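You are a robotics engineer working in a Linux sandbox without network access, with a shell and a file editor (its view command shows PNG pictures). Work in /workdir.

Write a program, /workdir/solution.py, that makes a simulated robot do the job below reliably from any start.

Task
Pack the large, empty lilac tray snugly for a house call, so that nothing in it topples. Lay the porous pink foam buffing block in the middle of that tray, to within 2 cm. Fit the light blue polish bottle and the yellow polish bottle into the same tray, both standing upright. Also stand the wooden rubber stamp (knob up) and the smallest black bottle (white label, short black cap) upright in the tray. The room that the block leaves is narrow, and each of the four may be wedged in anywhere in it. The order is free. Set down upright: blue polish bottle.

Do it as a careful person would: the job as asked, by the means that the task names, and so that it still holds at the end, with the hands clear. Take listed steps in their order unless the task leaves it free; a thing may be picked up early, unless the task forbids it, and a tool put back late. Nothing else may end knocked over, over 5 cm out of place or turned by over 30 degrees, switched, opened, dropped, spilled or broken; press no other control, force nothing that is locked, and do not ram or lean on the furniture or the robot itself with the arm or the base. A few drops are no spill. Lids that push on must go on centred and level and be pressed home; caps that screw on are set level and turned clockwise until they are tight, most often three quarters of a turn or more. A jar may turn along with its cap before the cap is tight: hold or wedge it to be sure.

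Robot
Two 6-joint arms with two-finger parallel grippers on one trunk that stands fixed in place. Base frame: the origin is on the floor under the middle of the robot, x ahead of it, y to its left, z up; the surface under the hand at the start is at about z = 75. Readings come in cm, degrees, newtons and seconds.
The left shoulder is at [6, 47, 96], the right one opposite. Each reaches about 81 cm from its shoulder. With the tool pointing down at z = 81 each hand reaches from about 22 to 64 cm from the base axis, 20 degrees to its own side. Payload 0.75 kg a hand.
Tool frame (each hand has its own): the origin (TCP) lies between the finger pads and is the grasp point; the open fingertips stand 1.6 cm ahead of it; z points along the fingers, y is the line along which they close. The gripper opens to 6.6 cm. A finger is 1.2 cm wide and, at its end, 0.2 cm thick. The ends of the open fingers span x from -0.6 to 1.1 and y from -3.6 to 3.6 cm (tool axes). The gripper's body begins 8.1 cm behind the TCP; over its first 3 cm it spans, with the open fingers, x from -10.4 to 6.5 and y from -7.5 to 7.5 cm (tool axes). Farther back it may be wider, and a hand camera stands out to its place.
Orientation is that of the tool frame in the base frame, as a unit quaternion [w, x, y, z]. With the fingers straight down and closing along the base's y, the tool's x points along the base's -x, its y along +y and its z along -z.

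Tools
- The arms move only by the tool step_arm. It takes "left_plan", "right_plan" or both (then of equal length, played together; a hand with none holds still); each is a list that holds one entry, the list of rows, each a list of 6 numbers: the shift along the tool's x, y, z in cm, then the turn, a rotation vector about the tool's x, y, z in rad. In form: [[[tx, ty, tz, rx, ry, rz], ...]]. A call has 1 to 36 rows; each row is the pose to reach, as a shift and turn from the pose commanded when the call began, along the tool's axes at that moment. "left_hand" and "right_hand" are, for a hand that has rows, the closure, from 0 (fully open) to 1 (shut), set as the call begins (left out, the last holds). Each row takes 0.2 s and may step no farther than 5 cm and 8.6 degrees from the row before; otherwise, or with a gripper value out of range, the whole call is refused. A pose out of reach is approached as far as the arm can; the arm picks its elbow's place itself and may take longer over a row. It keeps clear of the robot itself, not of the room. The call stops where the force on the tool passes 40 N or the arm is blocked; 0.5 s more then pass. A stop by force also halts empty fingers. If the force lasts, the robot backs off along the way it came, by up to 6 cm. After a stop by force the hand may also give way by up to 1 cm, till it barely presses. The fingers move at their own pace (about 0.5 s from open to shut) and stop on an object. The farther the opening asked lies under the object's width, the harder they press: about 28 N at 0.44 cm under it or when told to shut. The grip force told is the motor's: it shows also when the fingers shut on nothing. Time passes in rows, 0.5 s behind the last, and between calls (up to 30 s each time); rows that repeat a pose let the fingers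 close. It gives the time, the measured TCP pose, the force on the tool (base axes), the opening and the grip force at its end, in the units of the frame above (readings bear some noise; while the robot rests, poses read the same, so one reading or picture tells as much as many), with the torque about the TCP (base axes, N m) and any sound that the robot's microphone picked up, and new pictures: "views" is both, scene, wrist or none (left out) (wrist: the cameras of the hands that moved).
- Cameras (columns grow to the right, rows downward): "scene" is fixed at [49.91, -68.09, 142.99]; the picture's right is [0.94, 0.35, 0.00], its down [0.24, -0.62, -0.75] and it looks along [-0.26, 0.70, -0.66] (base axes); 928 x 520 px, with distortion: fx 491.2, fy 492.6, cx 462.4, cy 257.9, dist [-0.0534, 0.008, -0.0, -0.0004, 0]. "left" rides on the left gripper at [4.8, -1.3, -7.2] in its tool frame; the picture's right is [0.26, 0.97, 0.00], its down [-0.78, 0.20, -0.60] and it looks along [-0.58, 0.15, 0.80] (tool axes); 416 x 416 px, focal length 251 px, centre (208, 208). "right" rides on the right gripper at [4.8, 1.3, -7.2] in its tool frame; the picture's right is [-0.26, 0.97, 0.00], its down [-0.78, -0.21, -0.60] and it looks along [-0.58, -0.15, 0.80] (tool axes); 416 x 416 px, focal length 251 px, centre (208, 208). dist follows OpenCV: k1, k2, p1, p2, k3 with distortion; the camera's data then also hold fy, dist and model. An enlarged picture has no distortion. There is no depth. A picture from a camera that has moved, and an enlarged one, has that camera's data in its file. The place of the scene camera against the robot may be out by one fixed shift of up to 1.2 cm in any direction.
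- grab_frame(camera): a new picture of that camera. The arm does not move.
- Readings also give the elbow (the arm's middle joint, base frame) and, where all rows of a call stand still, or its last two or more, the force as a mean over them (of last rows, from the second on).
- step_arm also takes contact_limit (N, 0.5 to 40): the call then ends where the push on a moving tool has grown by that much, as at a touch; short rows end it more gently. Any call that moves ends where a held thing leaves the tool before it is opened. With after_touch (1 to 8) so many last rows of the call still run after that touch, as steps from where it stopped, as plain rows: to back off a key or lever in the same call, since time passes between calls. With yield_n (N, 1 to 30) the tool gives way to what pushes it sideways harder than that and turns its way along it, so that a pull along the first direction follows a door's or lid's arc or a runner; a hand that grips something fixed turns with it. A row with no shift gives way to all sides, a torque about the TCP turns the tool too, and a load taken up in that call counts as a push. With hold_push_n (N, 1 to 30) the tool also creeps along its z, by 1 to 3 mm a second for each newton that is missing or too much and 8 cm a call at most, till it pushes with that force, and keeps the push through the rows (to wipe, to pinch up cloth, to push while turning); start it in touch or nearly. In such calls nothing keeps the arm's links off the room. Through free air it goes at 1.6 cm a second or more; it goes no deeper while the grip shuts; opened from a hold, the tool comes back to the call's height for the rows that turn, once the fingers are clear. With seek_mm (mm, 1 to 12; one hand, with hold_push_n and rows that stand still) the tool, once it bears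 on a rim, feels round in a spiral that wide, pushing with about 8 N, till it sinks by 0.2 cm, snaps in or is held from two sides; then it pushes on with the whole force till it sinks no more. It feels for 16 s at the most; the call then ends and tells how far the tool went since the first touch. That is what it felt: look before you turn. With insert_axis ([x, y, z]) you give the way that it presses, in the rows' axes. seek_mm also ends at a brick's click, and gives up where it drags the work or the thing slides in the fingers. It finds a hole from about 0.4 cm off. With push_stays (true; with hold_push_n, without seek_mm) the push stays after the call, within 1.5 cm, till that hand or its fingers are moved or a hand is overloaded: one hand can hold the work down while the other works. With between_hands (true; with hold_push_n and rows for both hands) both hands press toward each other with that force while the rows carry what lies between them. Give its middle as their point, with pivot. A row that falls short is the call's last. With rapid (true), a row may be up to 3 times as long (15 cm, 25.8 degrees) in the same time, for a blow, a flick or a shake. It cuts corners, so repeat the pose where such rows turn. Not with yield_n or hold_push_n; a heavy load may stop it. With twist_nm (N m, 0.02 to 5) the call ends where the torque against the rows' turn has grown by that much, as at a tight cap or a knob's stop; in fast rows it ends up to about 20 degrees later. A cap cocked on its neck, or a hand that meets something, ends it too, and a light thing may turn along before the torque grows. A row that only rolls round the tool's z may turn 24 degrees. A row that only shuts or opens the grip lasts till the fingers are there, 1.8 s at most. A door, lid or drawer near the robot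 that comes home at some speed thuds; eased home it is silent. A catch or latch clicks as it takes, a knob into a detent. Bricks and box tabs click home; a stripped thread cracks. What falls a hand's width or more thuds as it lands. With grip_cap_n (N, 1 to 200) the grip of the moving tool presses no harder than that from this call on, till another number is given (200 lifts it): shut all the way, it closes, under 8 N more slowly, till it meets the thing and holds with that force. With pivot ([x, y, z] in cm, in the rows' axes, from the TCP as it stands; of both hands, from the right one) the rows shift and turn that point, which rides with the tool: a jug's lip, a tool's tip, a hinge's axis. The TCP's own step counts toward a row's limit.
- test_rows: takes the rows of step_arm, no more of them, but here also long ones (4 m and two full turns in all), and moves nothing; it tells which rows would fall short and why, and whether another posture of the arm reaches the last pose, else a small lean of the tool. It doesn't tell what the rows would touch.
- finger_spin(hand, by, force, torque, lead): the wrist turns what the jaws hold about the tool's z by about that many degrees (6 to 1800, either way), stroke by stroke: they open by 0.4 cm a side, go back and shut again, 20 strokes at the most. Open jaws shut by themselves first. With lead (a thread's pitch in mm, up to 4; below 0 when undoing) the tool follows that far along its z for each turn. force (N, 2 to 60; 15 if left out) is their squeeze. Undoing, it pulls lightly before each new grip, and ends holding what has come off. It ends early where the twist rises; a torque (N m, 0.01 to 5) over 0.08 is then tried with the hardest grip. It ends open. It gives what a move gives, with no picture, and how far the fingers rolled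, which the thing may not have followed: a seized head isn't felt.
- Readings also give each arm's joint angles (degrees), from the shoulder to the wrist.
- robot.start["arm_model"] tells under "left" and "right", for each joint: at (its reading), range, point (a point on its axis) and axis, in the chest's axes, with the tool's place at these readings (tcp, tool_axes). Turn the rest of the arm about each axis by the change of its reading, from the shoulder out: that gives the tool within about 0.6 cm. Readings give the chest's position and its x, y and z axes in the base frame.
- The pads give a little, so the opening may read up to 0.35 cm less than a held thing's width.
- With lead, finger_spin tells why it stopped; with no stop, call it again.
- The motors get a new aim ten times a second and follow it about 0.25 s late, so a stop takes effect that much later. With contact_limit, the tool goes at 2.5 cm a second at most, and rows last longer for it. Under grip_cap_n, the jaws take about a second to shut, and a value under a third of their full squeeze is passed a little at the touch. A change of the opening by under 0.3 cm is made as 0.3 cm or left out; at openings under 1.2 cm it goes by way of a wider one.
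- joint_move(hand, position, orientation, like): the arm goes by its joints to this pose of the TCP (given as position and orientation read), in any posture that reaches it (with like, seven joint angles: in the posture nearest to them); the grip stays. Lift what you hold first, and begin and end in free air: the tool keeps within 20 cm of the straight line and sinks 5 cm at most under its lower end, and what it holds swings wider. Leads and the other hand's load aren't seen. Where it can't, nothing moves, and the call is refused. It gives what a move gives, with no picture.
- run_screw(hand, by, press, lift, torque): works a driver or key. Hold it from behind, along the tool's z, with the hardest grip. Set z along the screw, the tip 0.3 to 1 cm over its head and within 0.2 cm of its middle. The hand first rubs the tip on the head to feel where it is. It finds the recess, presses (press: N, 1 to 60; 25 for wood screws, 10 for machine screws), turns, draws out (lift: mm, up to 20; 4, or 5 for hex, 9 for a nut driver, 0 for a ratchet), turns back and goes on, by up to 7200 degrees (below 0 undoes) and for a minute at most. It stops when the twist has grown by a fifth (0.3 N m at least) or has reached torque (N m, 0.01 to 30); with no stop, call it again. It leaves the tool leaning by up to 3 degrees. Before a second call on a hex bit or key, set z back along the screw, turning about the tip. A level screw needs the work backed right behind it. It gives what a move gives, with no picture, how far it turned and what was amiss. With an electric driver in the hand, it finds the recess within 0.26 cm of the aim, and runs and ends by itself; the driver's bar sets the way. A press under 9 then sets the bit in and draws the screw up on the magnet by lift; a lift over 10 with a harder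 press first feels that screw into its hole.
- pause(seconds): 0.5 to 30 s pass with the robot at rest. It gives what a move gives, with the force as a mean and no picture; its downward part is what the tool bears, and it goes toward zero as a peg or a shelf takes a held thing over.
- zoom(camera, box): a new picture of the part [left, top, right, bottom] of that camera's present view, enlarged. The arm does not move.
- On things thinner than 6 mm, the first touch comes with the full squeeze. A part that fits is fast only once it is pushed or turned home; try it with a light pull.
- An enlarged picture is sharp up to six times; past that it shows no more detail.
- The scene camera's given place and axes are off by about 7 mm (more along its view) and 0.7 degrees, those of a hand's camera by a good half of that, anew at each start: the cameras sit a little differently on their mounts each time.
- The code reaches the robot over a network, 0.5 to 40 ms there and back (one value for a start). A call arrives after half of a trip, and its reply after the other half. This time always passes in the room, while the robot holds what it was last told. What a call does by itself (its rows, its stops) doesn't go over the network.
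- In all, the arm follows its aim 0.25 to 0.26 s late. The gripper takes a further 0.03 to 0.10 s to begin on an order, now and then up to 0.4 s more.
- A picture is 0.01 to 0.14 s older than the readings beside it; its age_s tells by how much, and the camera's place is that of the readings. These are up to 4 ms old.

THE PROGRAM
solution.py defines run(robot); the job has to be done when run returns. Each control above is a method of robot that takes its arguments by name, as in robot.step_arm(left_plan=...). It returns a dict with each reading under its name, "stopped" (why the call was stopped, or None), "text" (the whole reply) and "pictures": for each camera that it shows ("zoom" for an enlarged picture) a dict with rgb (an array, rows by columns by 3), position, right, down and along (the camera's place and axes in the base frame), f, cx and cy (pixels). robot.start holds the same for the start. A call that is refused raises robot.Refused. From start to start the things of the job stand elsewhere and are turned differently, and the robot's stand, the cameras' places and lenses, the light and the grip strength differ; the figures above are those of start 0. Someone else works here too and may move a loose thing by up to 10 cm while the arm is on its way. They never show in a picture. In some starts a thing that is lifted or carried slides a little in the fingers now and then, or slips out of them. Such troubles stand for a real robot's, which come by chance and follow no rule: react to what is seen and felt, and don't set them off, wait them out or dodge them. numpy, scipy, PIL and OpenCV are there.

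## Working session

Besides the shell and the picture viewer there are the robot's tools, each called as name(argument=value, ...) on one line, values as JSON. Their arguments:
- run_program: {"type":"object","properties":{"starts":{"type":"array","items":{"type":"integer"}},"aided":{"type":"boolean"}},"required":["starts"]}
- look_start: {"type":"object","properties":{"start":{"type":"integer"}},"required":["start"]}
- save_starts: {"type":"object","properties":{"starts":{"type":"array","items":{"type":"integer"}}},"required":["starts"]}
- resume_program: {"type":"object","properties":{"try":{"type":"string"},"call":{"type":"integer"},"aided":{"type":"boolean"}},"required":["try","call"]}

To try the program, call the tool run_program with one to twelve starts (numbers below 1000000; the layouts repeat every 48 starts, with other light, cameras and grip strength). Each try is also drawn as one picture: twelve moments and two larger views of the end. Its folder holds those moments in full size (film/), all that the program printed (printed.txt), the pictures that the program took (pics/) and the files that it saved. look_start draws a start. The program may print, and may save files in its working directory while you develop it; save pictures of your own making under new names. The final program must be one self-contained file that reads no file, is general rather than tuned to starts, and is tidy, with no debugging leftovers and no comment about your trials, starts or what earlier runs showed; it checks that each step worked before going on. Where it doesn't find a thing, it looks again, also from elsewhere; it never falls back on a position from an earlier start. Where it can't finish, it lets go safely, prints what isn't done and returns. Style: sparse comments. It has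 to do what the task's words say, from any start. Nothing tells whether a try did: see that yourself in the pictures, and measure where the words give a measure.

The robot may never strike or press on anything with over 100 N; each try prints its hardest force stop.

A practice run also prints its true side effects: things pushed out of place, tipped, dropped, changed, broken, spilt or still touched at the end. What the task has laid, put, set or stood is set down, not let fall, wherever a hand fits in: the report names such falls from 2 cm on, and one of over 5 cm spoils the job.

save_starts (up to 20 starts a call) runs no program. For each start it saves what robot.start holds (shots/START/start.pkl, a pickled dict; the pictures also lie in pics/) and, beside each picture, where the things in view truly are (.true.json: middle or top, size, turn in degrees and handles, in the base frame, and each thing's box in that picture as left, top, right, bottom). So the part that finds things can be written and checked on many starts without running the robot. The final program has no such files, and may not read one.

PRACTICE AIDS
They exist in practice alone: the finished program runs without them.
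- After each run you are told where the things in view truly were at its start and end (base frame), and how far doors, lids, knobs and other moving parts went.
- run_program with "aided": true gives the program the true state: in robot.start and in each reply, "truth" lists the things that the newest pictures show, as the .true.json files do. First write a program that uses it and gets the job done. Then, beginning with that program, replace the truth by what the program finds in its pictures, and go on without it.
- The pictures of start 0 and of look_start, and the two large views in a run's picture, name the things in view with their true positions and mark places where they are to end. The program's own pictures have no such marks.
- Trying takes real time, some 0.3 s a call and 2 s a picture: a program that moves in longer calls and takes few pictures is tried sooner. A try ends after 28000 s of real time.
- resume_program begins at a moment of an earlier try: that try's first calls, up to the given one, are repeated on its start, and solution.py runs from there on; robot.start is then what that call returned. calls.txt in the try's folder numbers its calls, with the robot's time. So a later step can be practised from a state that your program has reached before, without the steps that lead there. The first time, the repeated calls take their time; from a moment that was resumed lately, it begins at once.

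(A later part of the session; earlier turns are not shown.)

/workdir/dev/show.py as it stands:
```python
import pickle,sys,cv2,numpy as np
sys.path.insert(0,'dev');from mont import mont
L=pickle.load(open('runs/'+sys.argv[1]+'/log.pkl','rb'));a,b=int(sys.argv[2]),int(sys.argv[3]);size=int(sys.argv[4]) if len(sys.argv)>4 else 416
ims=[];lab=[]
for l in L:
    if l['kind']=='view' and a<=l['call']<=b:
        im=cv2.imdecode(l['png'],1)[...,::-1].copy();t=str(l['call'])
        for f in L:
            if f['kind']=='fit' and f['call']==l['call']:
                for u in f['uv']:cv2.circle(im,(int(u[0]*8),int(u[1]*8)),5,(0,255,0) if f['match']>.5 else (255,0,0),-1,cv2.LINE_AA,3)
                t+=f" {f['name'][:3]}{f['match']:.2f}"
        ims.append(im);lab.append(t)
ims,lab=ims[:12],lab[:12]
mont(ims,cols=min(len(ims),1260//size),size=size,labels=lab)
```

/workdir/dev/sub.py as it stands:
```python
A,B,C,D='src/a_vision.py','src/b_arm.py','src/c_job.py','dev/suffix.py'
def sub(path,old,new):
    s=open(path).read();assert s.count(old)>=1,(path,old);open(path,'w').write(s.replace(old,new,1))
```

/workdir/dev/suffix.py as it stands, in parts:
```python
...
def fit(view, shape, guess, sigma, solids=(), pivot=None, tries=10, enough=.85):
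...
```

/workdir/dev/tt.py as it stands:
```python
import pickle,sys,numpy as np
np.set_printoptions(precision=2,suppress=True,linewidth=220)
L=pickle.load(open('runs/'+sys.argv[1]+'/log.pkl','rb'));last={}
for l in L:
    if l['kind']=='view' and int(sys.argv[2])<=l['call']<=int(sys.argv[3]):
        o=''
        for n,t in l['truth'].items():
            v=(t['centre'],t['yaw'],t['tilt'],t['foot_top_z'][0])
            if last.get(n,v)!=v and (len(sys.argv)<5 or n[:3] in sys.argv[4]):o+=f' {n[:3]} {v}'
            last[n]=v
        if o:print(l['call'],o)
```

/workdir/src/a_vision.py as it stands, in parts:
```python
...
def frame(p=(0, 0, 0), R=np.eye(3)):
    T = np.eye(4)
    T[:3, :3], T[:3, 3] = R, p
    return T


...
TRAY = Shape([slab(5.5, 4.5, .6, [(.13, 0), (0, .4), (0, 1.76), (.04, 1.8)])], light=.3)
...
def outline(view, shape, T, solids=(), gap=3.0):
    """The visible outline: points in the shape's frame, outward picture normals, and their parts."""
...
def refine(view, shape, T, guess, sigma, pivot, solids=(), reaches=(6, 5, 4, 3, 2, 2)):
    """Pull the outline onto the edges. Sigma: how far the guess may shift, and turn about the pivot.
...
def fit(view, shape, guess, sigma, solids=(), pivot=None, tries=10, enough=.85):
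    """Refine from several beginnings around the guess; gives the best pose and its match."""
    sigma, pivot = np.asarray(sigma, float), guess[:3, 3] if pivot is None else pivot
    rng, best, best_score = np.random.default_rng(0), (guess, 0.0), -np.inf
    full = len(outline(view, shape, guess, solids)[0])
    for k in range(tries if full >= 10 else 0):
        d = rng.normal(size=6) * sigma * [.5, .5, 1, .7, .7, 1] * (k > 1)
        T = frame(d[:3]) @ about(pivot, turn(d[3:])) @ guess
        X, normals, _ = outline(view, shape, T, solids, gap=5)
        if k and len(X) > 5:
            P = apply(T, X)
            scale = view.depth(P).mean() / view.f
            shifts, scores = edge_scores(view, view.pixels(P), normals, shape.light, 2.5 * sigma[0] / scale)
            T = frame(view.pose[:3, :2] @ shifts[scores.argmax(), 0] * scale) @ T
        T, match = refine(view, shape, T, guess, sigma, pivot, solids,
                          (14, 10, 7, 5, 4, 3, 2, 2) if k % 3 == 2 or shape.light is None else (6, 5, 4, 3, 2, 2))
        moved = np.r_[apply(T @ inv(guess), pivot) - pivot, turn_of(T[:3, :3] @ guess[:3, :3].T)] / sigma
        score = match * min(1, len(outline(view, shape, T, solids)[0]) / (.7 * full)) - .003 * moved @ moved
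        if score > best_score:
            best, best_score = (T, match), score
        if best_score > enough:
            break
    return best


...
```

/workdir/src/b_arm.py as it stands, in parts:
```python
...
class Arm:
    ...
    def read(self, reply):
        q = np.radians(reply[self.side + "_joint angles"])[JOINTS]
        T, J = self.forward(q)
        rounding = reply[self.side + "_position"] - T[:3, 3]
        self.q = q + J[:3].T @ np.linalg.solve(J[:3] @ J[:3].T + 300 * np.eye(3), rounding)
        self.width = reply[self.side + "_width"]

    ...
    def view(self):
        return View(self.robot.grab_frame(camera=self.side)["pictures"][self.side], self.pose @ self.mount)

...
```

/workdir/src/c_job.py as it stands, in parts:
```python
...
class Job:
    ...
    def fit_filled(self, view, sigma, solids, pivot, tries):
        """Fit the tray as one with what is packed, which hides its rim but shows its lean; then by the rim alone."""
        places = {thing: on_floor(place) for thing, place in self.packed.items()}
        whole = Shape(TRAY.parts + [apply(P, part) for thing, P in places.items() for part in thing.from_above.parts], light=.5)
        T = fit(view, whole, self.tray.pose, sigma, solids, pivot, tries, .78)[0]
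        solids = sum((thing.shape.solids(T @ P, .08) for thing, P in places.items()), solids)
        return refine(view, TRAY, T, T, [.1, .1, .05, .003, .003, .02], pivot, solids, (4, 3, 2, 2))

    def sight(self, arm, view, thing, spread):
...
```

View /tmp/a.png

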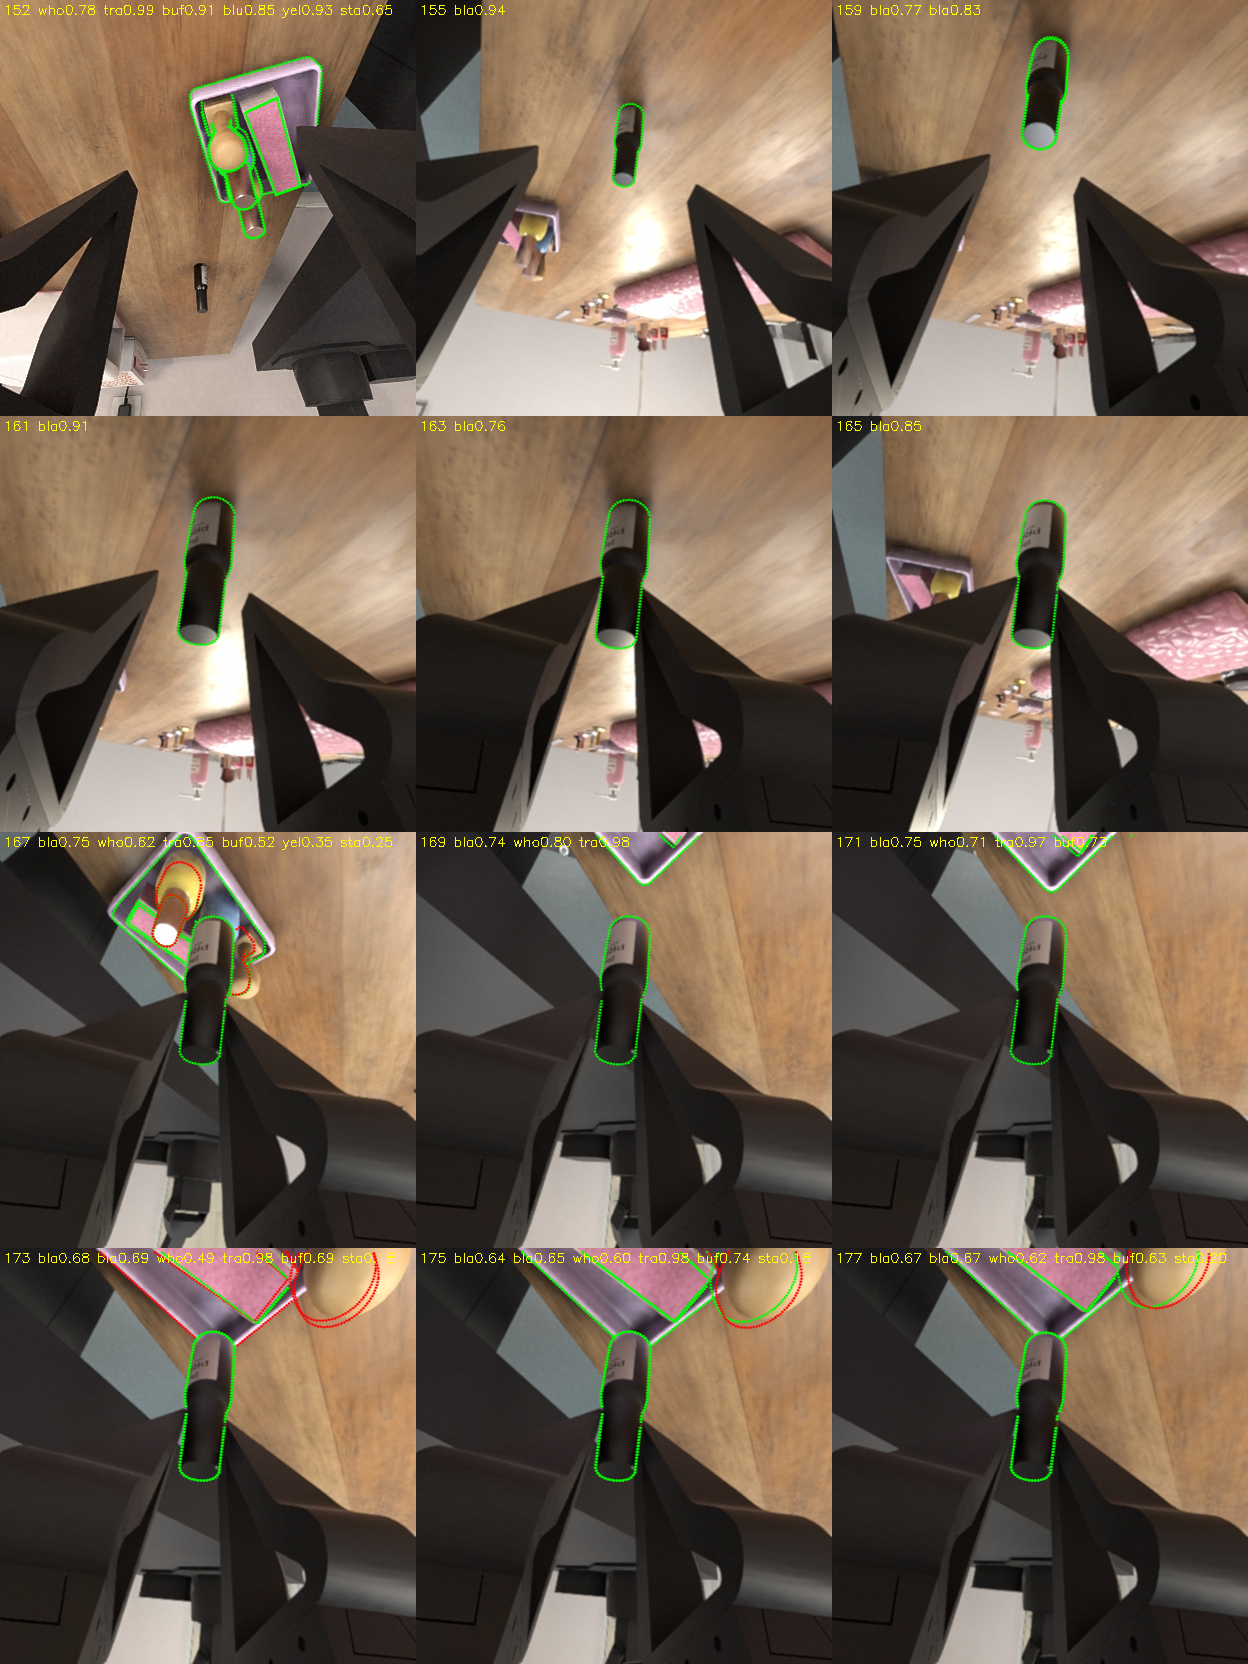

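```bash
cd /workdir; export OMP_NUM_THREADS=1; grep -h "fit_filled whole" runs/018_*/trace.txt | sed 's/.*m=\([0-9.]*\) n=\([0-9]*\).*/\1 \2/' | python3 -c "
import sys,numpy as np
a=np.array([l.split() for l in sys.stdin],float)
print(len(a),np.percentile(a[:,0],[1,5,10,25,50,75,90]))
print(np.histogram(a[:,0],np.arange(.45,1.01,.05)))"; cat dev/replay.py; sed -n 262,345p runs/018_start24/trace.txt | cut -c1-170
```

```text
366 [0.4965 0.62   0.67   0.76   0.8    0.85   0.89  ]
(array([  4,   3,   4,  19,  16,  33,  85, 107,  70,  21,   3]), array([0.45, 0.5 , 0.55, 0.6 , 0.65, 0.7 , 0.75, 0.8 , 0.85, 0.9 , 0.95,
       1.  ]))
"""replay set_in_tray views with the present estimator: replay.py batches [worst] ; env PATCH = python text"""
import pickle,sys,glob,re,os,cv2,numpy as np
from multiprocessing import Pool
src=''.join(open(f'src/{n}.py').read() for n in('a_vision','b_arm','c_job'))
for a,b in eval(os.environ.get('SUB','[]')):
    assert a in src,a;src=src.replace(a,b)
exec(src);cv2.setNumThreads(1)
np.set_printoptions(precision=2,suppress=True,linewidth=220)
H={'buf':1.25,'blu':2.4,'yel':2.4,'sta':3.3,'bla':2.45}
GROW=float(os.environ.get("GROW",.02));SHOW=eval(os.environ.get('SHOW','()'));IM=[]
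def one(d):
    n=int(d.split('start')[1])%48
    class R:start=pickle.load(open(f'shots/{n if n<32 else 0}/start.pkl','rb'))
    L=pickle.load(open(d+'/log.pkl','rb'));F={};V={};S={}
    for l in L:
        if l['kind']=='fit':F.setdefault(l['call'],[]).append(l)
        if l['kind']=='view':V[l['call']]=l
        if l['kind']=='step':S[l['call']]=l['r']
    packed={};out=[];job=Job(R);TH={t.name:t for t in job.items}
    for line in open(d+'/trace.txt'):
        if ' DONE ' in line:packed={}
        m=re.search(r'packed (\w+ ?\w*) \[(.*?)\]',line)
        if m and 'slot' in line:packed[m[1].strip()]=np.array(m[2].split(),float)
        m=re.match(r'\[ *(\d+).*PLAN (.*) (left|right) at.*None spot None',line)
        if not m:continue
        c,thing,arm=int(m[1]),TH[m[2]],job.arms[m[3]=='right'];first=True
        for c in [k for k in sorted(V) if k>c]:
            fl=[f for f in F.get(c,[]) if f['by']=='sight_load'];ft=[f for f in F.get(c,[]) if f['by']=='sight' and f['name']=='tray']
            if not fl or first and not ft:break
            l=V[c];q0=arm.q;arm.read(S[max(k for k in S if k<c)])
            if first:
                for t in job.items:t.pose=None
                job.packed={TH[k]:v.copy() for k,v in packed.items() if TH[k] is not thing}
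                arm.mount,arm.held,arm.load,arm.doubt=fl[0]['pose'],fl[0]['guess'],thing,ft[0]['sigma'][3]
                arm.correct(l['pose']@inv(arm.mount));job.set_pose(job.tray,ft[0]['guess'])
            else:arm.doubt=min(DOUBT,arm.doubt+.04*abs(arm.q-q0).max()**2)
            thing.pose=arm.pose@arm.held
            view=View(dict(rgb=cv2.imdecode(l['png'],1)[...,::-1].copy(),f=l['f'],cx=l['centre'][0]+.5,cy=l['centre'][1]+.5),arm.pose@arm.mount)
            tt,tl=l['truth'].get('tray'),l['truth'].get(thing.name);h=H[thing.name[:3]];z=tl['centre'][2]-h-TABLE
            job.sight_load(arm,view);ok=True
            if z>8:ok=job.sight(arm,view,job.tray,.5) or job.seek(arm,view,job.tray)
            elif job.shows(arm,view,job.tray):ok=job.sight(arm,view,job.tray,.25)
            if z>2.3:job.sight_packed(arm,view)
            first=False;rel=inv(job.tray.pose)@thing.pose
            Tt=flat(*tt['centre'][:2],TABLE,np.radians(tt['yaw']))
            if abs(wrap(yaw_of(Tt)-yaw_of(job.tray.pose)))>2:Tt=Tt@flat(0,0,0,np.pi)
            e=apply(rel,UP*h)-apply(inv(Tt),tl['centre'])
            if SHOW and SHOW[0]<=c<=SHOW[1]:
                im=view.rgb.copy()
                for t in(job.tray,thing,*job.packed):
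                    for u in view.pixels(apply(t.pose,outline(view,t.closeup,t.pose,job.in_the_way(t,arm))[0])):cv2.circle(im,(int(u[0]*8),int(u[1]*8)),4,(0,255,0),-1,cv2.LINE_AA,3)
                IM.append(im);print(c,'z',round(z,1),'e',e,'lean',np.degrees(lean_of(rel)).round(1),tl['tilt'],'skew',np.degrees(turn_of(arm.skew)),'held',arm.held[:3,2],round(arm.doubt,3))
            if tt['tilt']>0 or z<1.3:break
            pe=[norm(job.packed[t][:2]-apply(inv(Tt),l['truth'][t.name]['centre'])[:2]) for t in job.packed]
            if z<3.9 or not ok:out.append((d[5:],c,thing.name[:3],ok,norm(e[:2]),abs(e[2]),abs(np.degrees(lean_of(rel))-tl['tilt']),max(pe,default=0),(inv(job.tray.pose)@view.pose)[:3,3]-apply(rel,UP*h),e))
        arm.load=None
    return out
if __name__=='__main__':
    ds=sorted(sum([glob.glob('runs/'+a+'*') for a in sys.argv[1].split(',')],[]))
    if SHOW:
        one(ds[0]);sys.path.insert(0,'dev');from mont import mont;mont(IM[:6],cols=3,size=416,labels=['']*6);sys.exit()
    R=sum(Pool(2).map(one,ds,1),[]);X=np.array([r[4:8] for r in R])
    print(len(R),'unseen',sum(not r[3] for r in R),'xy z lean packed: rms',np.sqrt((X**2).mean(0)),'p90',np.percentile(X,90,axis=0),'max',X.max(0))
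    for n in H:
        v=np.array([r[8]@r[9]/norm(r[8]) for r in R if r[2]==n]);print(n,'too near: median %.2f sd %.2f'%(np.median(v),v.std()),end='; ')
    print();seen=set()
    for r in sorted(R,key=lambda r:-max(r[4],r[5]*.7,r[6]/10,9*(not r[3]))):
        if (r[0],r[2]) not in seen and len(seen)<int(sys.argv[2]):seen.add((r[0],r[2]));print('  ',*r[:4],np.array(r[4:8]))
[145   196s] DONE skew [array([3.5, 0.5, 0. ]), array([ 0.5, -2.1,  0. ])] shift [-0.32 -0.13] real 296s
[145   196s]    packed buffing block [ 0.24 -1.02 -0.21] slot [ 0.1  -1.02 -0.21] true [-0.16  1.06 -0.21  0.   75.4 ]
[145   196s]    packed blue bottle [-0.39  2.35 -2.36] slot [-0.24  2.27  0.  ] true [ 0.38 -2.35  0.1   0.   75.4 ]
[145   196s]    packed yellow bottle [ 3.05  1.77 -0.78] slot [3.13 1.8  0.  ] true [-3.07 -1.75  0.21  0.   75.4 ]
[145   196s]    packed stamp [-3.53  2.55 -0.  ] slot [-3.54  2.65 -0.  ] true [ 3.52 -2.56  0.    0.   75.4 ]
[145   196s]    room 0.35
[145   196s] PLAN black bottle left at [31.37 26.46 75.  ] tilt 22 reach/roll [29.12  1.14] spot None there [52.64  0.05]
[146   204s]   move r [ 27.99 -39.95 104.  ] miss [-0.17 -0.03  0.31] w 6.57
[147   208s]   move l [26.71 25.26 87.5 ] miss [-0.16 -0.34 -0.21] w 6.53
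[148   208s]    fit sight black bottle m=0.93 n=65 d [ 0.3  -0.05 -0.31] rot [ 0.1 -1.3  0. ]
[150   212s]   move l [31.58 26.43 87.5 ] miss [-0.1  -0.03  0.01] w 3.76
[151   214s]   move l [31.58 26.43 84.4 ] miss [-0.01  0.02 -0.04] w 3.76
[152   214s]    fit sight black bottle m=0.92 n=99 d [ 0.05 -0.34  0.31] rot [ 0.1 -0.4  0. ]
[153   215s]   move l [31.56 26.08 80.97] miss [ 0.01 -0.13 -0.1 ] w 3.76
[154   215s]    fit sight black bottle m=0.88 n=123 d [-0.12  0.01 -0.03] rot [ 0.5 -0.7 -0. ]
[156   218s]    fit sight_load black bottle m=0.86 n=121 d [-0.11  0.11 -0.06] rot [-1.8 -0.1  0. ]
[157   221s] TROUBLE the left arm was stopped: stopped in row 8 (left hand): the held thing left the tool; the commanded pose is now the measured one {'buf': ([28.8, -3.2
[160   228s]   move l [ 28.01  39.95 104.  ] miss [-0.13  0.16  0.14] w 6.57
[161   231s]   move r [27.12 -5.73 90.5 ] miss [-0.44 -0.06 -1.37] w 6.57
[162   231s]    fit fit_filled whole m=0.81 n=399 d [ 0.17 -0.25 -0.02] rot [-0.4 -0.4 -0.2]
[162   231s]    fit sight tray m=0.99 d [ 0.17 -0.25 -0.02] rot [-0.4 -0.4 -0.2] doubt 0.060
[162   231s]    fit sight_packed buffing block m=0.91 n=114 d [ 0.    0.01 -0.  ] rot [-0.  0. -0.]
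[162   231s]    fit sight_packed blue bottle m=0.87 n=73 d [-0.   -0.01  0.  ] rot [-0.  0. -0.]
[162   231s]    fit sight_packed yellow bottle m=0.93 n=66 d [-0.01  0.01  0.  ] rot [-0.  0.  0.]
[162   231s]    fit sight_packed stamp m=0.77 n=67 d [-0.01 -0.   -0.  ] rot [-0.  -0.   0.6]
[162   231s]    room 0.35
[162   231s] PLAN black bottle left at [31.33 25.95 75.  ] tilt 22 reach/roll [28.96 -1.06] spot None there [52.82  0.04]
[163   236s]   move r [ 27.99 -39.95 104.  ] miss [-0.14 -0.21  0.43] w 6.57
[164   242s]   move l [31.27 30.77 87.5 ] miss [-0.26 -0.21 -0.4 ] w 6.57
[165   242s]    fit sight black bottle m=0.44 n=68 d [-0.41 -2.46  2.08] rot [-0.9  1.8 -0. ]
[165   242s]    fit sight black bottle m=0.51 n=66 d [-0.12  4.76 -1.36] rot [-8.3  1.6 -0. ]
[165   242s]    detect black bottle  0.42 [31.23 32.1  74.34]
[165   242s]    detect black bottle lying 0.30 [29.45 34.21 75.28]
[166   251s]   move l [29.79 27.23 96.  ] miss [0.12 0.03 0.28] w 6.57
[167   251s]    detect black bottle  0.36 [29.38 31.46 74.8 ]
[167   251s]    detect black bottle lying 0.76 [32.04 28.31 75.36]
[167   251s] PLAN black bottle left at [32.04 28.31 75.36] tilt 63 reach/roll [20.46 -0.91] spot [38.5 -0.5 75. ] there [43.84  2.3 ]
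[168   266s]   move l [26.31 39.7  87.5 ] miss [ 0.05 -0.16  0.09] w 6.57
[169   266s]    fit sight black bottle m=0.89 n=106 d [ 0.47  1.49 -0.45] rot [ 2.4  1.  -0.5]
[169   266s] PLAN black bottle left at [32.51 29.81 74.91] tilt 72 reach/roll [22.9   2.28] spot [38.5 -0.5 75. ] there [38.78 -0.12]
[171   284s]   move l [29.68 36.2  87.5 ] miss [ 0.14  0.01 -0.18] w 6.57
[172   284s]    fit sight black bottle m=0.75 n=146 d [ 0.3  -0.78  0.29] rot [ 0.1 -0.2  0.4]
[172   284s]    fit sight black bottle m=0.92 n=152 d [ 0.33 -0.82  0.74] rot [-1.2 -0.5  0.3]
[174   289s]   move l [30.43 34.37 87.5 ] miss [-0.33  0.09 -0.13] w 3.8
[175   292s]   move l [30.43 34.37 79.25] miss [ 0.26 -0.21  0.13] w 3.8
[176   292s]    fit sight black bottle m=0.87 n=237 d [-0.09  0.04 -0.01] rot [0.6 0.3 0.3]
[177   293s]   move l [30.32 34.38 76.67] miss [-0.23 -0.05 -0.06] w 3.8
[178   293s]    fit sight black bottle m=0.76 n=255 d [ 0.    0.02 -0.18] rot [ 0.6  0.3 -0.1]
[178   293s]    fit sight black bottle m=0.75 n=255 d [ 0.    0.02 -0.19] rot [ 0.7  0.1 -0.1]
[180   298s]    fit sight_load black bottle m=0.77 n=287 d [-0.06  0.06 -0.05] rot [ 0.1  0.2 -0. ]
[181   301s]   move l [32.79 29.02 84.5 ] miss [0.09 0.33 0.2 ] w 1.55
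[182   301s]    fit sight_load black bottle m=0.76 n=277 d [ 0.01 -0.01 -0.02] rot [ 0.   0.4 -0. ]
[182   301s] PLAN black bottle left at [32.89 29.36 84.72] tilt 72 reach/roll None spot [38.5 -0.5 75. ] there [38.71 -0.1 ]
[184   311s]   move l [38.5 -0.5 84.5] miss [-0.71 -0.25 -0.95] w 1.49
[185   313s]   move l [38.5 -0.5 79. ] miss [-0.02  0.1   0.07] w 1.49
[186   313s]    fit sight_load black bottle m=0.25 n=256 d [-0.01 -0.08 -0.35] rot [0.  0.8 0. ]
[186   313s]    fit sight_load black bottle m=0.33 n=270 d [-0.7  -0.04  0.78] rot [-0.7 -6.2  0.3]
[187   316s]   move l [38.5 -0.5 76.5] miss [-0.01 -0.04 -0.01] w 1.49
[188   316s]    fit sight_load black bottle m=0.18 n=252 d [ 0.01 -0.07  0.03] rot [ 0.1  0.2 -0. ]
[188   316s]    fit sight_load black bottle m=0.41 n=223 d [ 0.35 -0.16  0.43] rot [ 2.2 -2.8 -0.9]
[189   319s]   move l [38.5  -0.5  74.55] miss [ 0.17 -0.32  0.67] w 1.49
[190   319s]    fit sight_load black bottle m=0.17 n=276 d [-0.07 -0.08 -0.2 ] rot [ 0.2 -0.  -0. ]
[190   319s]    fit sight_load black bottle m=0.40 n=224 d [ 0.22 -0.17  0.6 ] rot [ 2.3 -3.4 -0.9]
[192   324s]   move l [38.13  0.13 87.5 ] miss [0.03 0.1  0.01] w 2.48
[193   325s]   move l [34.12  6.13 87.5 ] miss [ 0.04 -0.12  0.35] w 2.48
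[195   327s]    fit sight black bottle m=0.53 n=45 d [-0.57 -0.76  0.19] rot [-1.2  0.8  0. ]
[195   327s]    fit sight black bottle m=0.54 n=54 d [-1.54  0.98  1.15] rot [ 2.8 -0.2 -0. ]
[195   327s] TROUBLE the black bottle does not stand where it was set down {'buf': ([28.8, -3.2, 76.6], 0), 'bla': ([39.9, -1.1, 75.9], 91), 'sta': ([26.1, -7.6, 78.7], 0
[196   330s]   move l [34.13  6.04 94.43] miss [-0.18 -0.18  0.03] w 6.6
[200   340s]   move l [ 28.01  39.95 104.  ] miss [-0.12 -0.21 -0.13] w 6.6
[201   344s]   move r [27.18 -5.88 90.5 ] miss [-0.27  0.05 -0.79] w 6.57
[202   344s]    fit fit_filled whole m=0.81 n=395 d [ 0.02  0.01 -0.02] rot [-0.   0.1 -0.1]
[202   344s]    fit sight tray m=0.99 d [ 0.02  0.01 -0.01] rot [-0.   0.1 -0.1] doubt 0.060
[202   344s]    fit sight_packed buffing block m=0.89 n=110 d [ 0. -0. -0.] rot [-0.   0.  -0.1]
[202   344s]    fit sight_packed blue bottle m=0.88 n=72 d [-0.  0.  0.] rot [-0.  0. -0.]
[202   344s]    fit sight_packed yellow bottle m=0.90 n=65 d [-0.   -0.01  0.  ] rot [-0.  0.  0.]
[202   344s]    fit sight_packed stamp m=0.78 n=65 d [-0. -0. -0.] rot [-0.  -0.   0.2]
[202   344s]    room 0.36
[202   344s] PLAN black bottle right at [38.5 -0.5 75. ] tilt 22 reach/roll [49.61  0.1 ] spot None there [40.62 -0.3 ]
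[203   346s]   move r [36.09 -4.68 87.5 ] miss [-0.04  0.02  0.02] w 6.57
[204   346s]    fit sight black bottle m=0.30 n=66 d [-1.54 -0.39 -0.5 ] rot [ 0.1  0.1 -0. ]
[204   346s]    fit sight black bottle m=0.45 n=49 d [-7.16 -1.67 -0.3 ] rot [ 0.9 -4.6  0. ]
[204   346s]    detect black bottle  0.18 [47.89 -1.5  74.97]
[204   346s]    detect black bottle lying 0.77 [41.97 -3.25 75.22]
```

```bash
cd /workdir; export OMP_NUM_THREADS=1; python3 dev/show.py 018_start24 176 195 312; python3 dev/tt.py 018_start24 170 200 bla
```

```text
180  bla ([31.7, 30.6, 76.0], 25.0, 92, 74.6)
182  bla ([31.5, 31.4, 84.8], 21.0, 90, 83.5)
186  bla ([40.4, -2.1, 81.2], 176.0, 43, 78.5)
188  bla ([40.4, -2.2, 78.7], 177.0, 43, 75.9)
190  bla ([40.6, -2.5, 77.4], 178.0, 45, 74.7)
195  bla ([39.9, -1.1, 75.9], -144.0, 91, 74.5)
```

View /tmp/a.png

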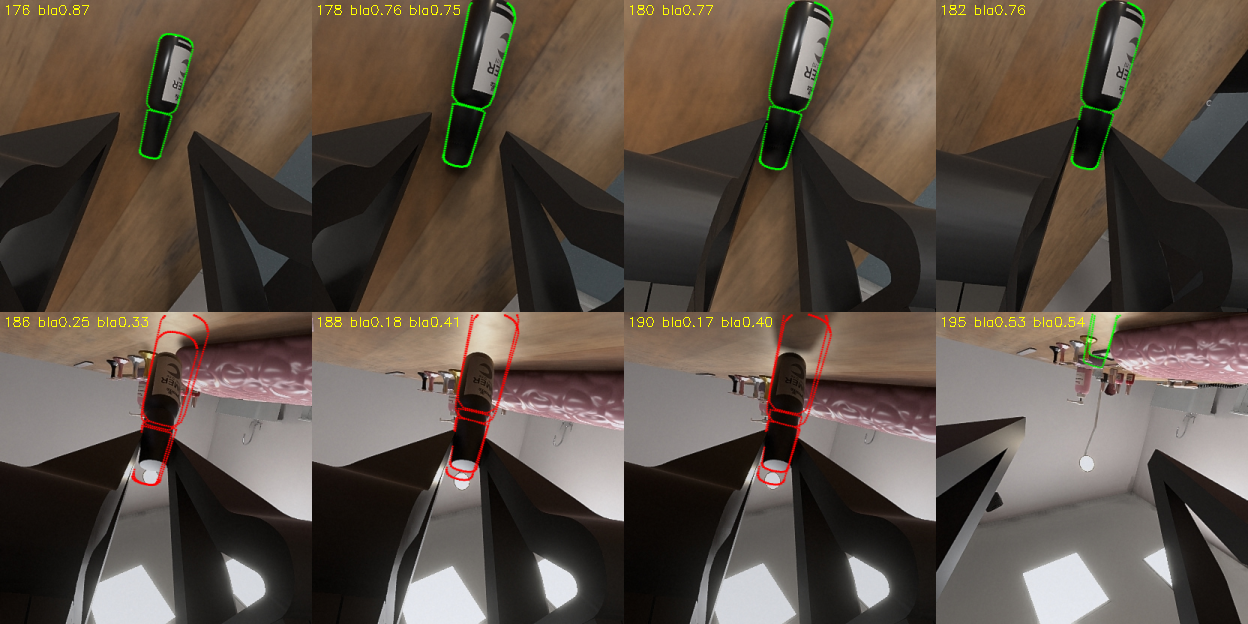

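```bash
cd /workdir; export OMP_NUM_THREADS=1; cp -r src src_018; cat > /tmp/e.py <<'EOF'
exec(open('dev/sub.py').read())
sub(C,'''        T = fit(view, whole, self.tray.pose, sigma, solids, pivot, tries, .78)[0]
        solids = sum((thing.shape.solids(T @ P, .08) for thing, P in places.items()), solids)
        return refine(view, TRAY, T, T, [.1, .1, .05, .003, .003, .02], pivot, solids, (4, 3, 2, 2))
''','''        T, overall = fit(view, whole, self.tray.pose, sigma, solids, pivot, tries, .78)
        solids = sum((thing.shape.solids(T @ P, .08) for thing, P in places.items()), solids)
        T, match = refine(view, TRAY, T, T, [.1, .1, .05, .003, .003, .02], pivot, solids, (4, 3, 2, 2))
        return T, min(match, max(.7, overall + .14))
''')
EOF
python3 /tmp/e.py; time python3 dev/replay.py 018 6; SUB='[("min(match, max(.7, overall + .14))","match")]' python3 dev/replay.py 018 6
```

```text
100 unseen 0 xy z lean packed: rms [0.19 0.17 1.14 0.12] p90 [0.21 0.16 1.77 0.15] max [0.82 0.87 3.74 0.4 ]
buf too near: median 0.07 sd 0.09; blu too near: median 0.04 sd 0.06; yel too near: median 0.10 sd 0.07; sta too near: median -0.04 sd 0.35; bla too near: median 0.09 sd 0.27; 
   018_start28 168 sta True [0.82 0.65 0.54 0.34]
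   018_start11 173 bla True [0.78 0.77 1.44 0.14]
   018_start28 201 bla True [0.43 0.11 2.47 0.4 ]
   018_start24 282 bla True [0.03 0.09 3.74 0.1 ]
   018_start29 134 sta True [0.27 0.06 2.74 0.24]
   018_start31 131 yel True [0.21 0.11 0.85 0.1 ]
100 unseen 0 xy z lean packed: rms [0.26 0.28 1.53 0.13] p90 [0.27 0.16 2.57 0.2 ] max [1.39 1.52 4.72 0.43]
buf too near: median 0.07 sd 0.09; blu too near: median 0.04 sd 0.06; yel too near: median 0.12 sd 0.10; sta too near: median -0.04 sd 0.11; bla too near: median 0.09 sd 0.64; 
   018_start11 183 bla True [1.39 1.52 4.28 0.32]
   018_start28 201 bla True [0.48 0.12 2.86 0.43]
   018_start28 166 sta True [0.46 0.02 4.72 0.3 ]
   018_start24 282 bla True [0.03 0.09 3.74 0.1 ]
   018_start29 134 sta True [0.27 0.06 2.74 0.24]
   018_start11 110 yel True [0.27 0.23 1.32 0.14]
real	1m10.274s
user	2m9.820s
sys	0m1.215s
```

```bash
cd /workdir; export OMP_NUM_THREADS=1; SHOW=166,183 python3 dev/replay.py 018_start11 6; cp /tmp/a.png /tmp/b.png; SHOW=156,170 python3 dev/replay.py 018_start28 6
```

```text
167 z 9.0 e [ 0.37 -1.13  1.53] lean 2.0 2 skew [-0.14 -2.64 -0.04] held [-0.37  0.01 -0.93] 0.05
169 z 8.0 e [ 0.61 -0.81  1.73] lean 1.6 3 skew [-1.49 -1.04 -0.  ] held [-0.38  0.01 -0.93] 0.031
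171 z 7.8 e [ 0.75 -0.12  1.02] lean 3.6 3 skew [-2.84 -4.47 -0.04] held [-0.38  0.01 -0.93] 0.019
173 z 3.2 e [ 0.76 -0.2   0.77] lean 4.4 3 skew [-3.5  -5.86 -0.04] held [-0.39  0.01 -0.92] 0.019
175 z 3.5 e [0.43 0.1  0.29] lean 4.1 4 skew [-2.68 -6.01 -0.09] held [-0.39  0.01 -0.92] 0.019
177 z 4.1 e [0.37 0.06 0.41] lean 3.0 4 skew [-2.09 -4.91 -0.1 ] held [-0.39  0.01 -0.92] 0.012
179 z 2.5 e [ 0.34 -0.05  0.33] lean 3.3 4 skew [-2.53 -4.8  -0.08] held [-0.39  0.01 -0.92] 0.012
181 z 2.5 e [ 0.2  -0.04  0.28] lean 2.5 4 skew [-2.31 -4.1  -0.07] held [-0.4   0.01 -0.92] 0.012
183 z 1.8 e [ 0.37 -0.13  0.31] lean 2.6 5 skew [-1.88 -3.65 -0.08] held [-0.4   0.01 -0.92] 0.012
158 z 10.3 e [0.58 1.41 0.93] lean 5.0 3 skew [-2.22 -3.22 -0.03] held [-0.36  0.01 -0.93] 0.041
160 z 8.2 e [0.56 0.22 0.88] lean 2.7 2 skew [-1.47 -0.51  0.  ] held [-0.36  0.   -0.93] 0.043
162 z 9.4 e [ 0.58 -0.04  1.21] lean 4.8 4 skew [-1.12  1.21  0.02] held [-0.35  0.   -0.94] 0.043
164 z 4.6 e [0.59 0.24 1.08] lean 6.0 5 skew [-0.44  1.11  0.03] held [-0.34  0.01 -0.94] 0.043
166 z 3.4 e [0.51 0.54 0.87] lean 5.0 5 skew [-0.06 -0.61  0.03] held [-0.35  0.01 -0.94] 0.043
168 z 2.2 e [0.47 0.68 0.65] lean 5.5 5 skew [ 0.83 -2.59  0.02] held [-0.35  0.   -0.94] 0.043
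170 z 0.9 e [0.71 0.84 0.54] lean 3.4 4 skew [-0.85 -2.84  0.06] held [-0.35  0.   -0.94] 0.043
```

View /tmp/b.png

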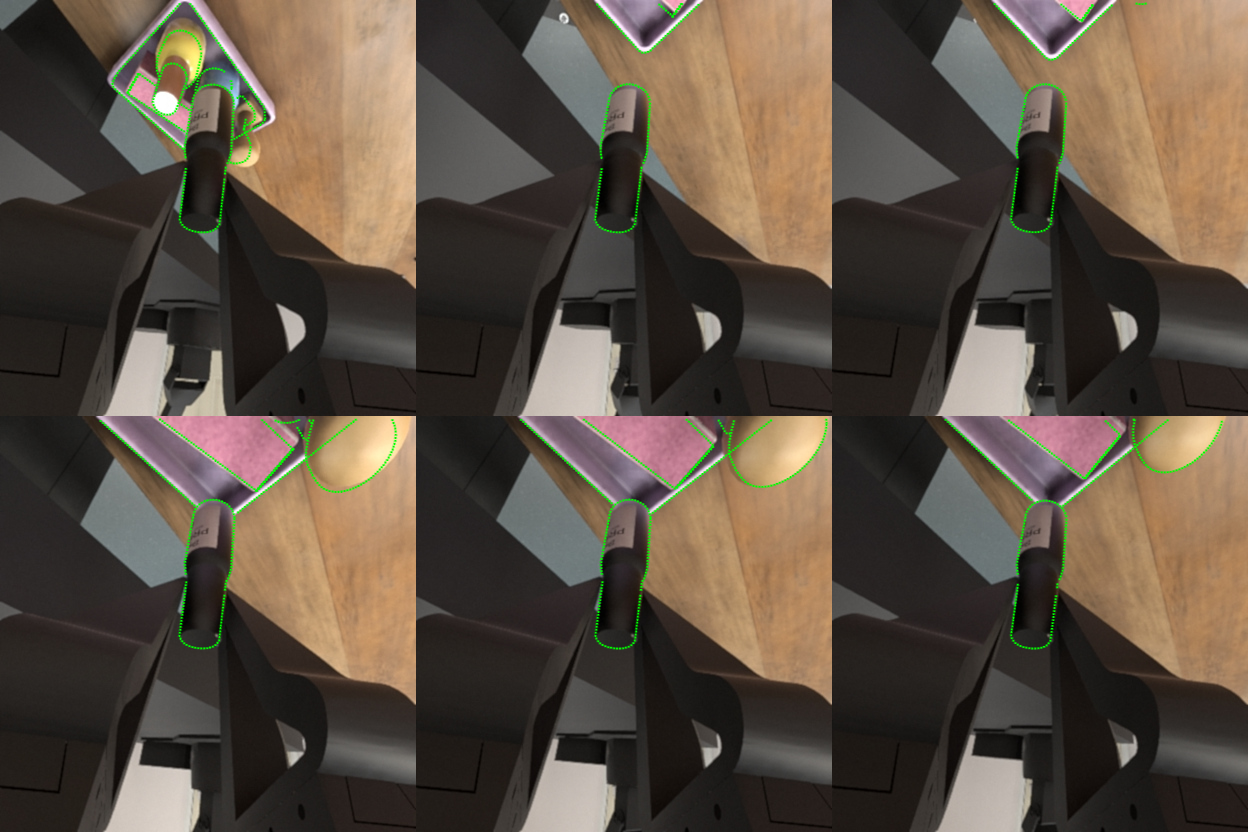

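View /tmp/a.png

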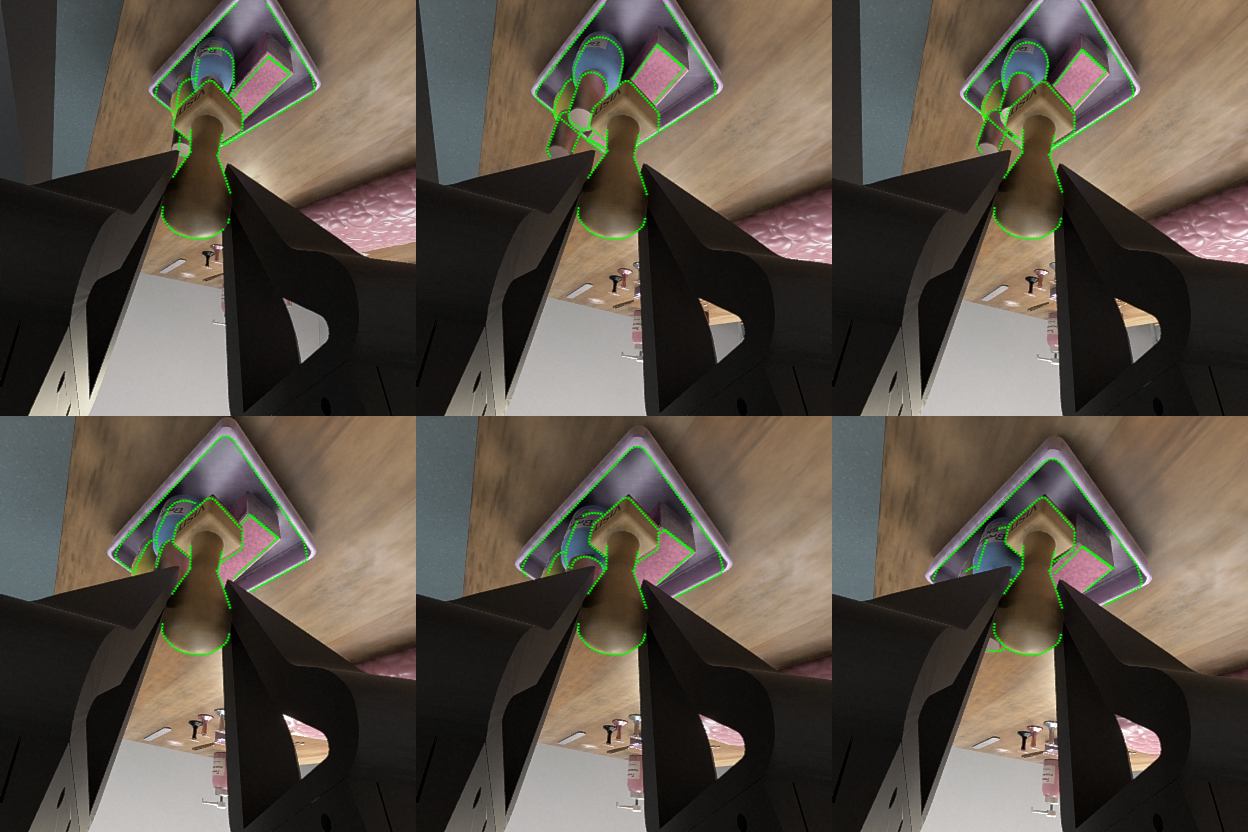

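```bash
cd /workdir; export OMP_NUM_THREADS=1; cat > /tmp/e.py <<'EOF'
exec(open('dev/sub.py').read())
sub(A,'''    """Refine from several beginnings around the guess; gives the best pose and its match."""
''','''    """Refine from several beginnings; gives the best pose and its match.

    Most lie around the guess. Some lie nearer than the best so far, as an outline may catch on an inner edge.
    """
''')
sub(A,'''        X, normals, _ = outline(view, shape, T, solids, gap=5)
        if k and len(X) > 5:
''','''        X, normals, _ = outline(view, shape, T, solids, gap=5)
        if k % 4 == 3:
            T = frame(rng.uniform(.04, .08) * (view.pose - best[0])[:3, 3]) @ best[0]
        elif k and len(X) > 5:
''')
EOF
python3 /tmp/e.py; time python3 dev/replay.py 018 6; SUB='[("self.sight(arm, view, self.tray, .5) or self.seek","self.seek"),("min(match, max(.7, overall + .14))","match")]' python3 dev/replay.py 018 6
```

```text
100 unseen 0 xy z lean packed: rms [0.15 0.12 1.31 0.11] p90 [0.19 0.16 1.84 0.15] max [0.58 0.6  4.29 0.34]
buf too near: median 0.07 sd 0.10; blu too near: median 0.04 sd 0.06; yel too near: median 0.12 sd 0.21; sta too near: median -0.06 sd 0.05; bla too near: median 0.02 sd 0.15; 
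   018_start11 110 yel True [0.58 0.6  1.44 0.23]
   018_start28 166 sta True [0.07 0.28 4.29 0.11]
   018_start28 201 bla True [0.42 0.08 0.02 0.34]
   018_start24 282 bla True [0.03 0.09 3.74 0.1 ]
   018_start11 183 bla True [0.14 0.22 2.82 0.16]
   018_start29 134 sta True [0.22 0.01 0.68 0.2 ]
100 unseen 0 xy z lean packed: rms [0.13 0.09 1.3  0.1 ] p90 [0.18 0.15 1.84 0.14] max [0.49 0.28 4.29 0.36]
buf too near: median 0.07 sd 0.10; blu too near: median 0.04 sd 0.06; yel too near: median 0.12 sd 0.08; sta too near: median -0.06 sd 0.05; bla too near: median 0.02 sd 0.17; 
   018_start28 203 bla True [0.49 0.09 0.41 0.36]
   018_start28 166 sta True [0.07 0.28 4.29 0.11]
   018_start24 282 bla True [0.03 0.09 3.74 0.1 ]
   018_start11 183 bla True [0.14 0.22 2.8  0.16]
   018_start11 110 yel True [0.25 0.15 0.89 0.14]
   018_start29 134 sta True [0.22 0.01 0.68 0.2 ]
real	1m0.513s
user	1m51.177s
sys	0m1.081s
```

```bash
cd /workdir; export OMP_NUM_THREADS=1; export SUB='[("self.sight(arm, view, self.tray, .5) or self.seek","self.seek"),("min(match, max(.7, overall + .14))","match")]'; sed -i 's/if z>8:ok=job.sight(arm,view,job.tray,.5) or job.seek(arm,view,job.tray)/if first:ok=job.seek(arm,view,job.tray)/' dev/replay.py; SHOW=190,206 python3 dev/replay.py 018_start28 6; cp /tmp/a.png /tmp/b.png;  SHOW=100,116 python3 dev/replay.py 018_start11 6;  python3 dev/replay.py 018 6
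```

```text
193 z 9.5 e [0.43 0.22 0.55] lean 1.4 1 skew [-2.23 -1.87  0.03] held [-0.21 -0.   -0.98] 0.002
195 z 9.5 e [0.24 0.2  0.61] lean 0.6 1 skew [-2.23 -1.87  0.03] held [-0.21 -0.   -0.98] 0.06
197 z 4.8 e [ 0.08  0.08 -0.  ] lean 1.0 1 skew [-2.57 -1.2   0.05] held [-0.22 -0.   -0.98] 0.002
199 z 4.5 e [0.05 0.09 0.08] lean 1.4 2 skew [-2.62 -1.26  0.05] held [-0.22 -0.   -0.98] 0.002
201 z 3.3 e [0.1  0.08 0.05] lean 2.3 3 skew [-2.64 -1.31  0.05] held [-0.22 -0.   -0.98] 0.002
203 z 2.2 e [0.05 0.11 0.01] lean 2.3 2 skew [-2.59 -1.33  0.05] held [-0.22 -0.   -0.98] 0.002
205 z 0.8 e [0.11 0.11 0.12] lean 2.6 3 skew [-2.56 -1.32  0.05] held [-0.21 -0.01 -0.98] 0.002
100 z 9.6 e [-0.08 -0.01  0.13] lean 2.4 2 skew [ 2.78  2.24 -0.06] held [-0.37 -0.01 -0.93] 0.009
102 z 9.6 e [-0.11  0.02  0.08] lean 1.4 1 skew [ 2.76  2.1  -0.05] held [-0.37 -0.01 -0.93] 0.009
104 z 4.7 e [-0.13 -0.02  0.05] lean 1.1 1 skew [ 2.61  1.8  -0.05] held [-0.37 -0.01 -0.93] 0.01
106 z 4.6 e [-0.06 -0.01  0.08] lean 0.2 0 skew [ 2.83  1.83 -0.05] held [-0.37 -0.01 -0.93] 0.01
108 z 3.4 e [-0.11  0.05  0.03] lean 0.3 0 skew [ 3.11  1.8  -0.04] held [-0.37 -0.01 -0.93] 0.01
110 z 3.2 e [-0.13  0.02  0.08] lean 0.1 0 skew [ 3.09  1.79 -0.04] held [-0.37 -0.01 -0.93] 0.01
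112 z 2.2 e [-0.07 -0.02  0.07] lean 0.2 1 skew [ 3.21  1.72 -0.04] held [-0.37 -0.01 -0.93] 0.01
114 z 0.9 e [-0.11 -0.02  0.07] lean 0.2 1 skew [ 3.27  1.58 -0.03] held [-0.37 -0.01 -0.93] 0.01
101 unseen 1 xy z lean packed: rms [0.13 0.12 1.35 0.11] p90 [0.19 0.17 2.22 0.17] max [0.39 0.61 4.33 0.27]
buf too near: median 0.07 sd 0.09; blu too near: median 0.03 sd 0.07; yel too near: median 0.08 sd 0.12; sta too near: median -0.07 sd 0.05; bla too near: median 0.03 sd 0.19; 
   018_start28 195 bla False [0.31 0.61 0.42 0.18]
   018_start25 123 yel True [0.39 0.22 4.33 0.27]
   018_start24 282 bla True [0.04 0.08 3.77 0.09]
   018_start29 134 sta True [0.32 0.12 2.22 0.27]
   018_start11 183 bla True [0.14 0.22 2.84 0.15]
   018_start28 104 yel True [0.24 0.26 2.64 0.17]
```

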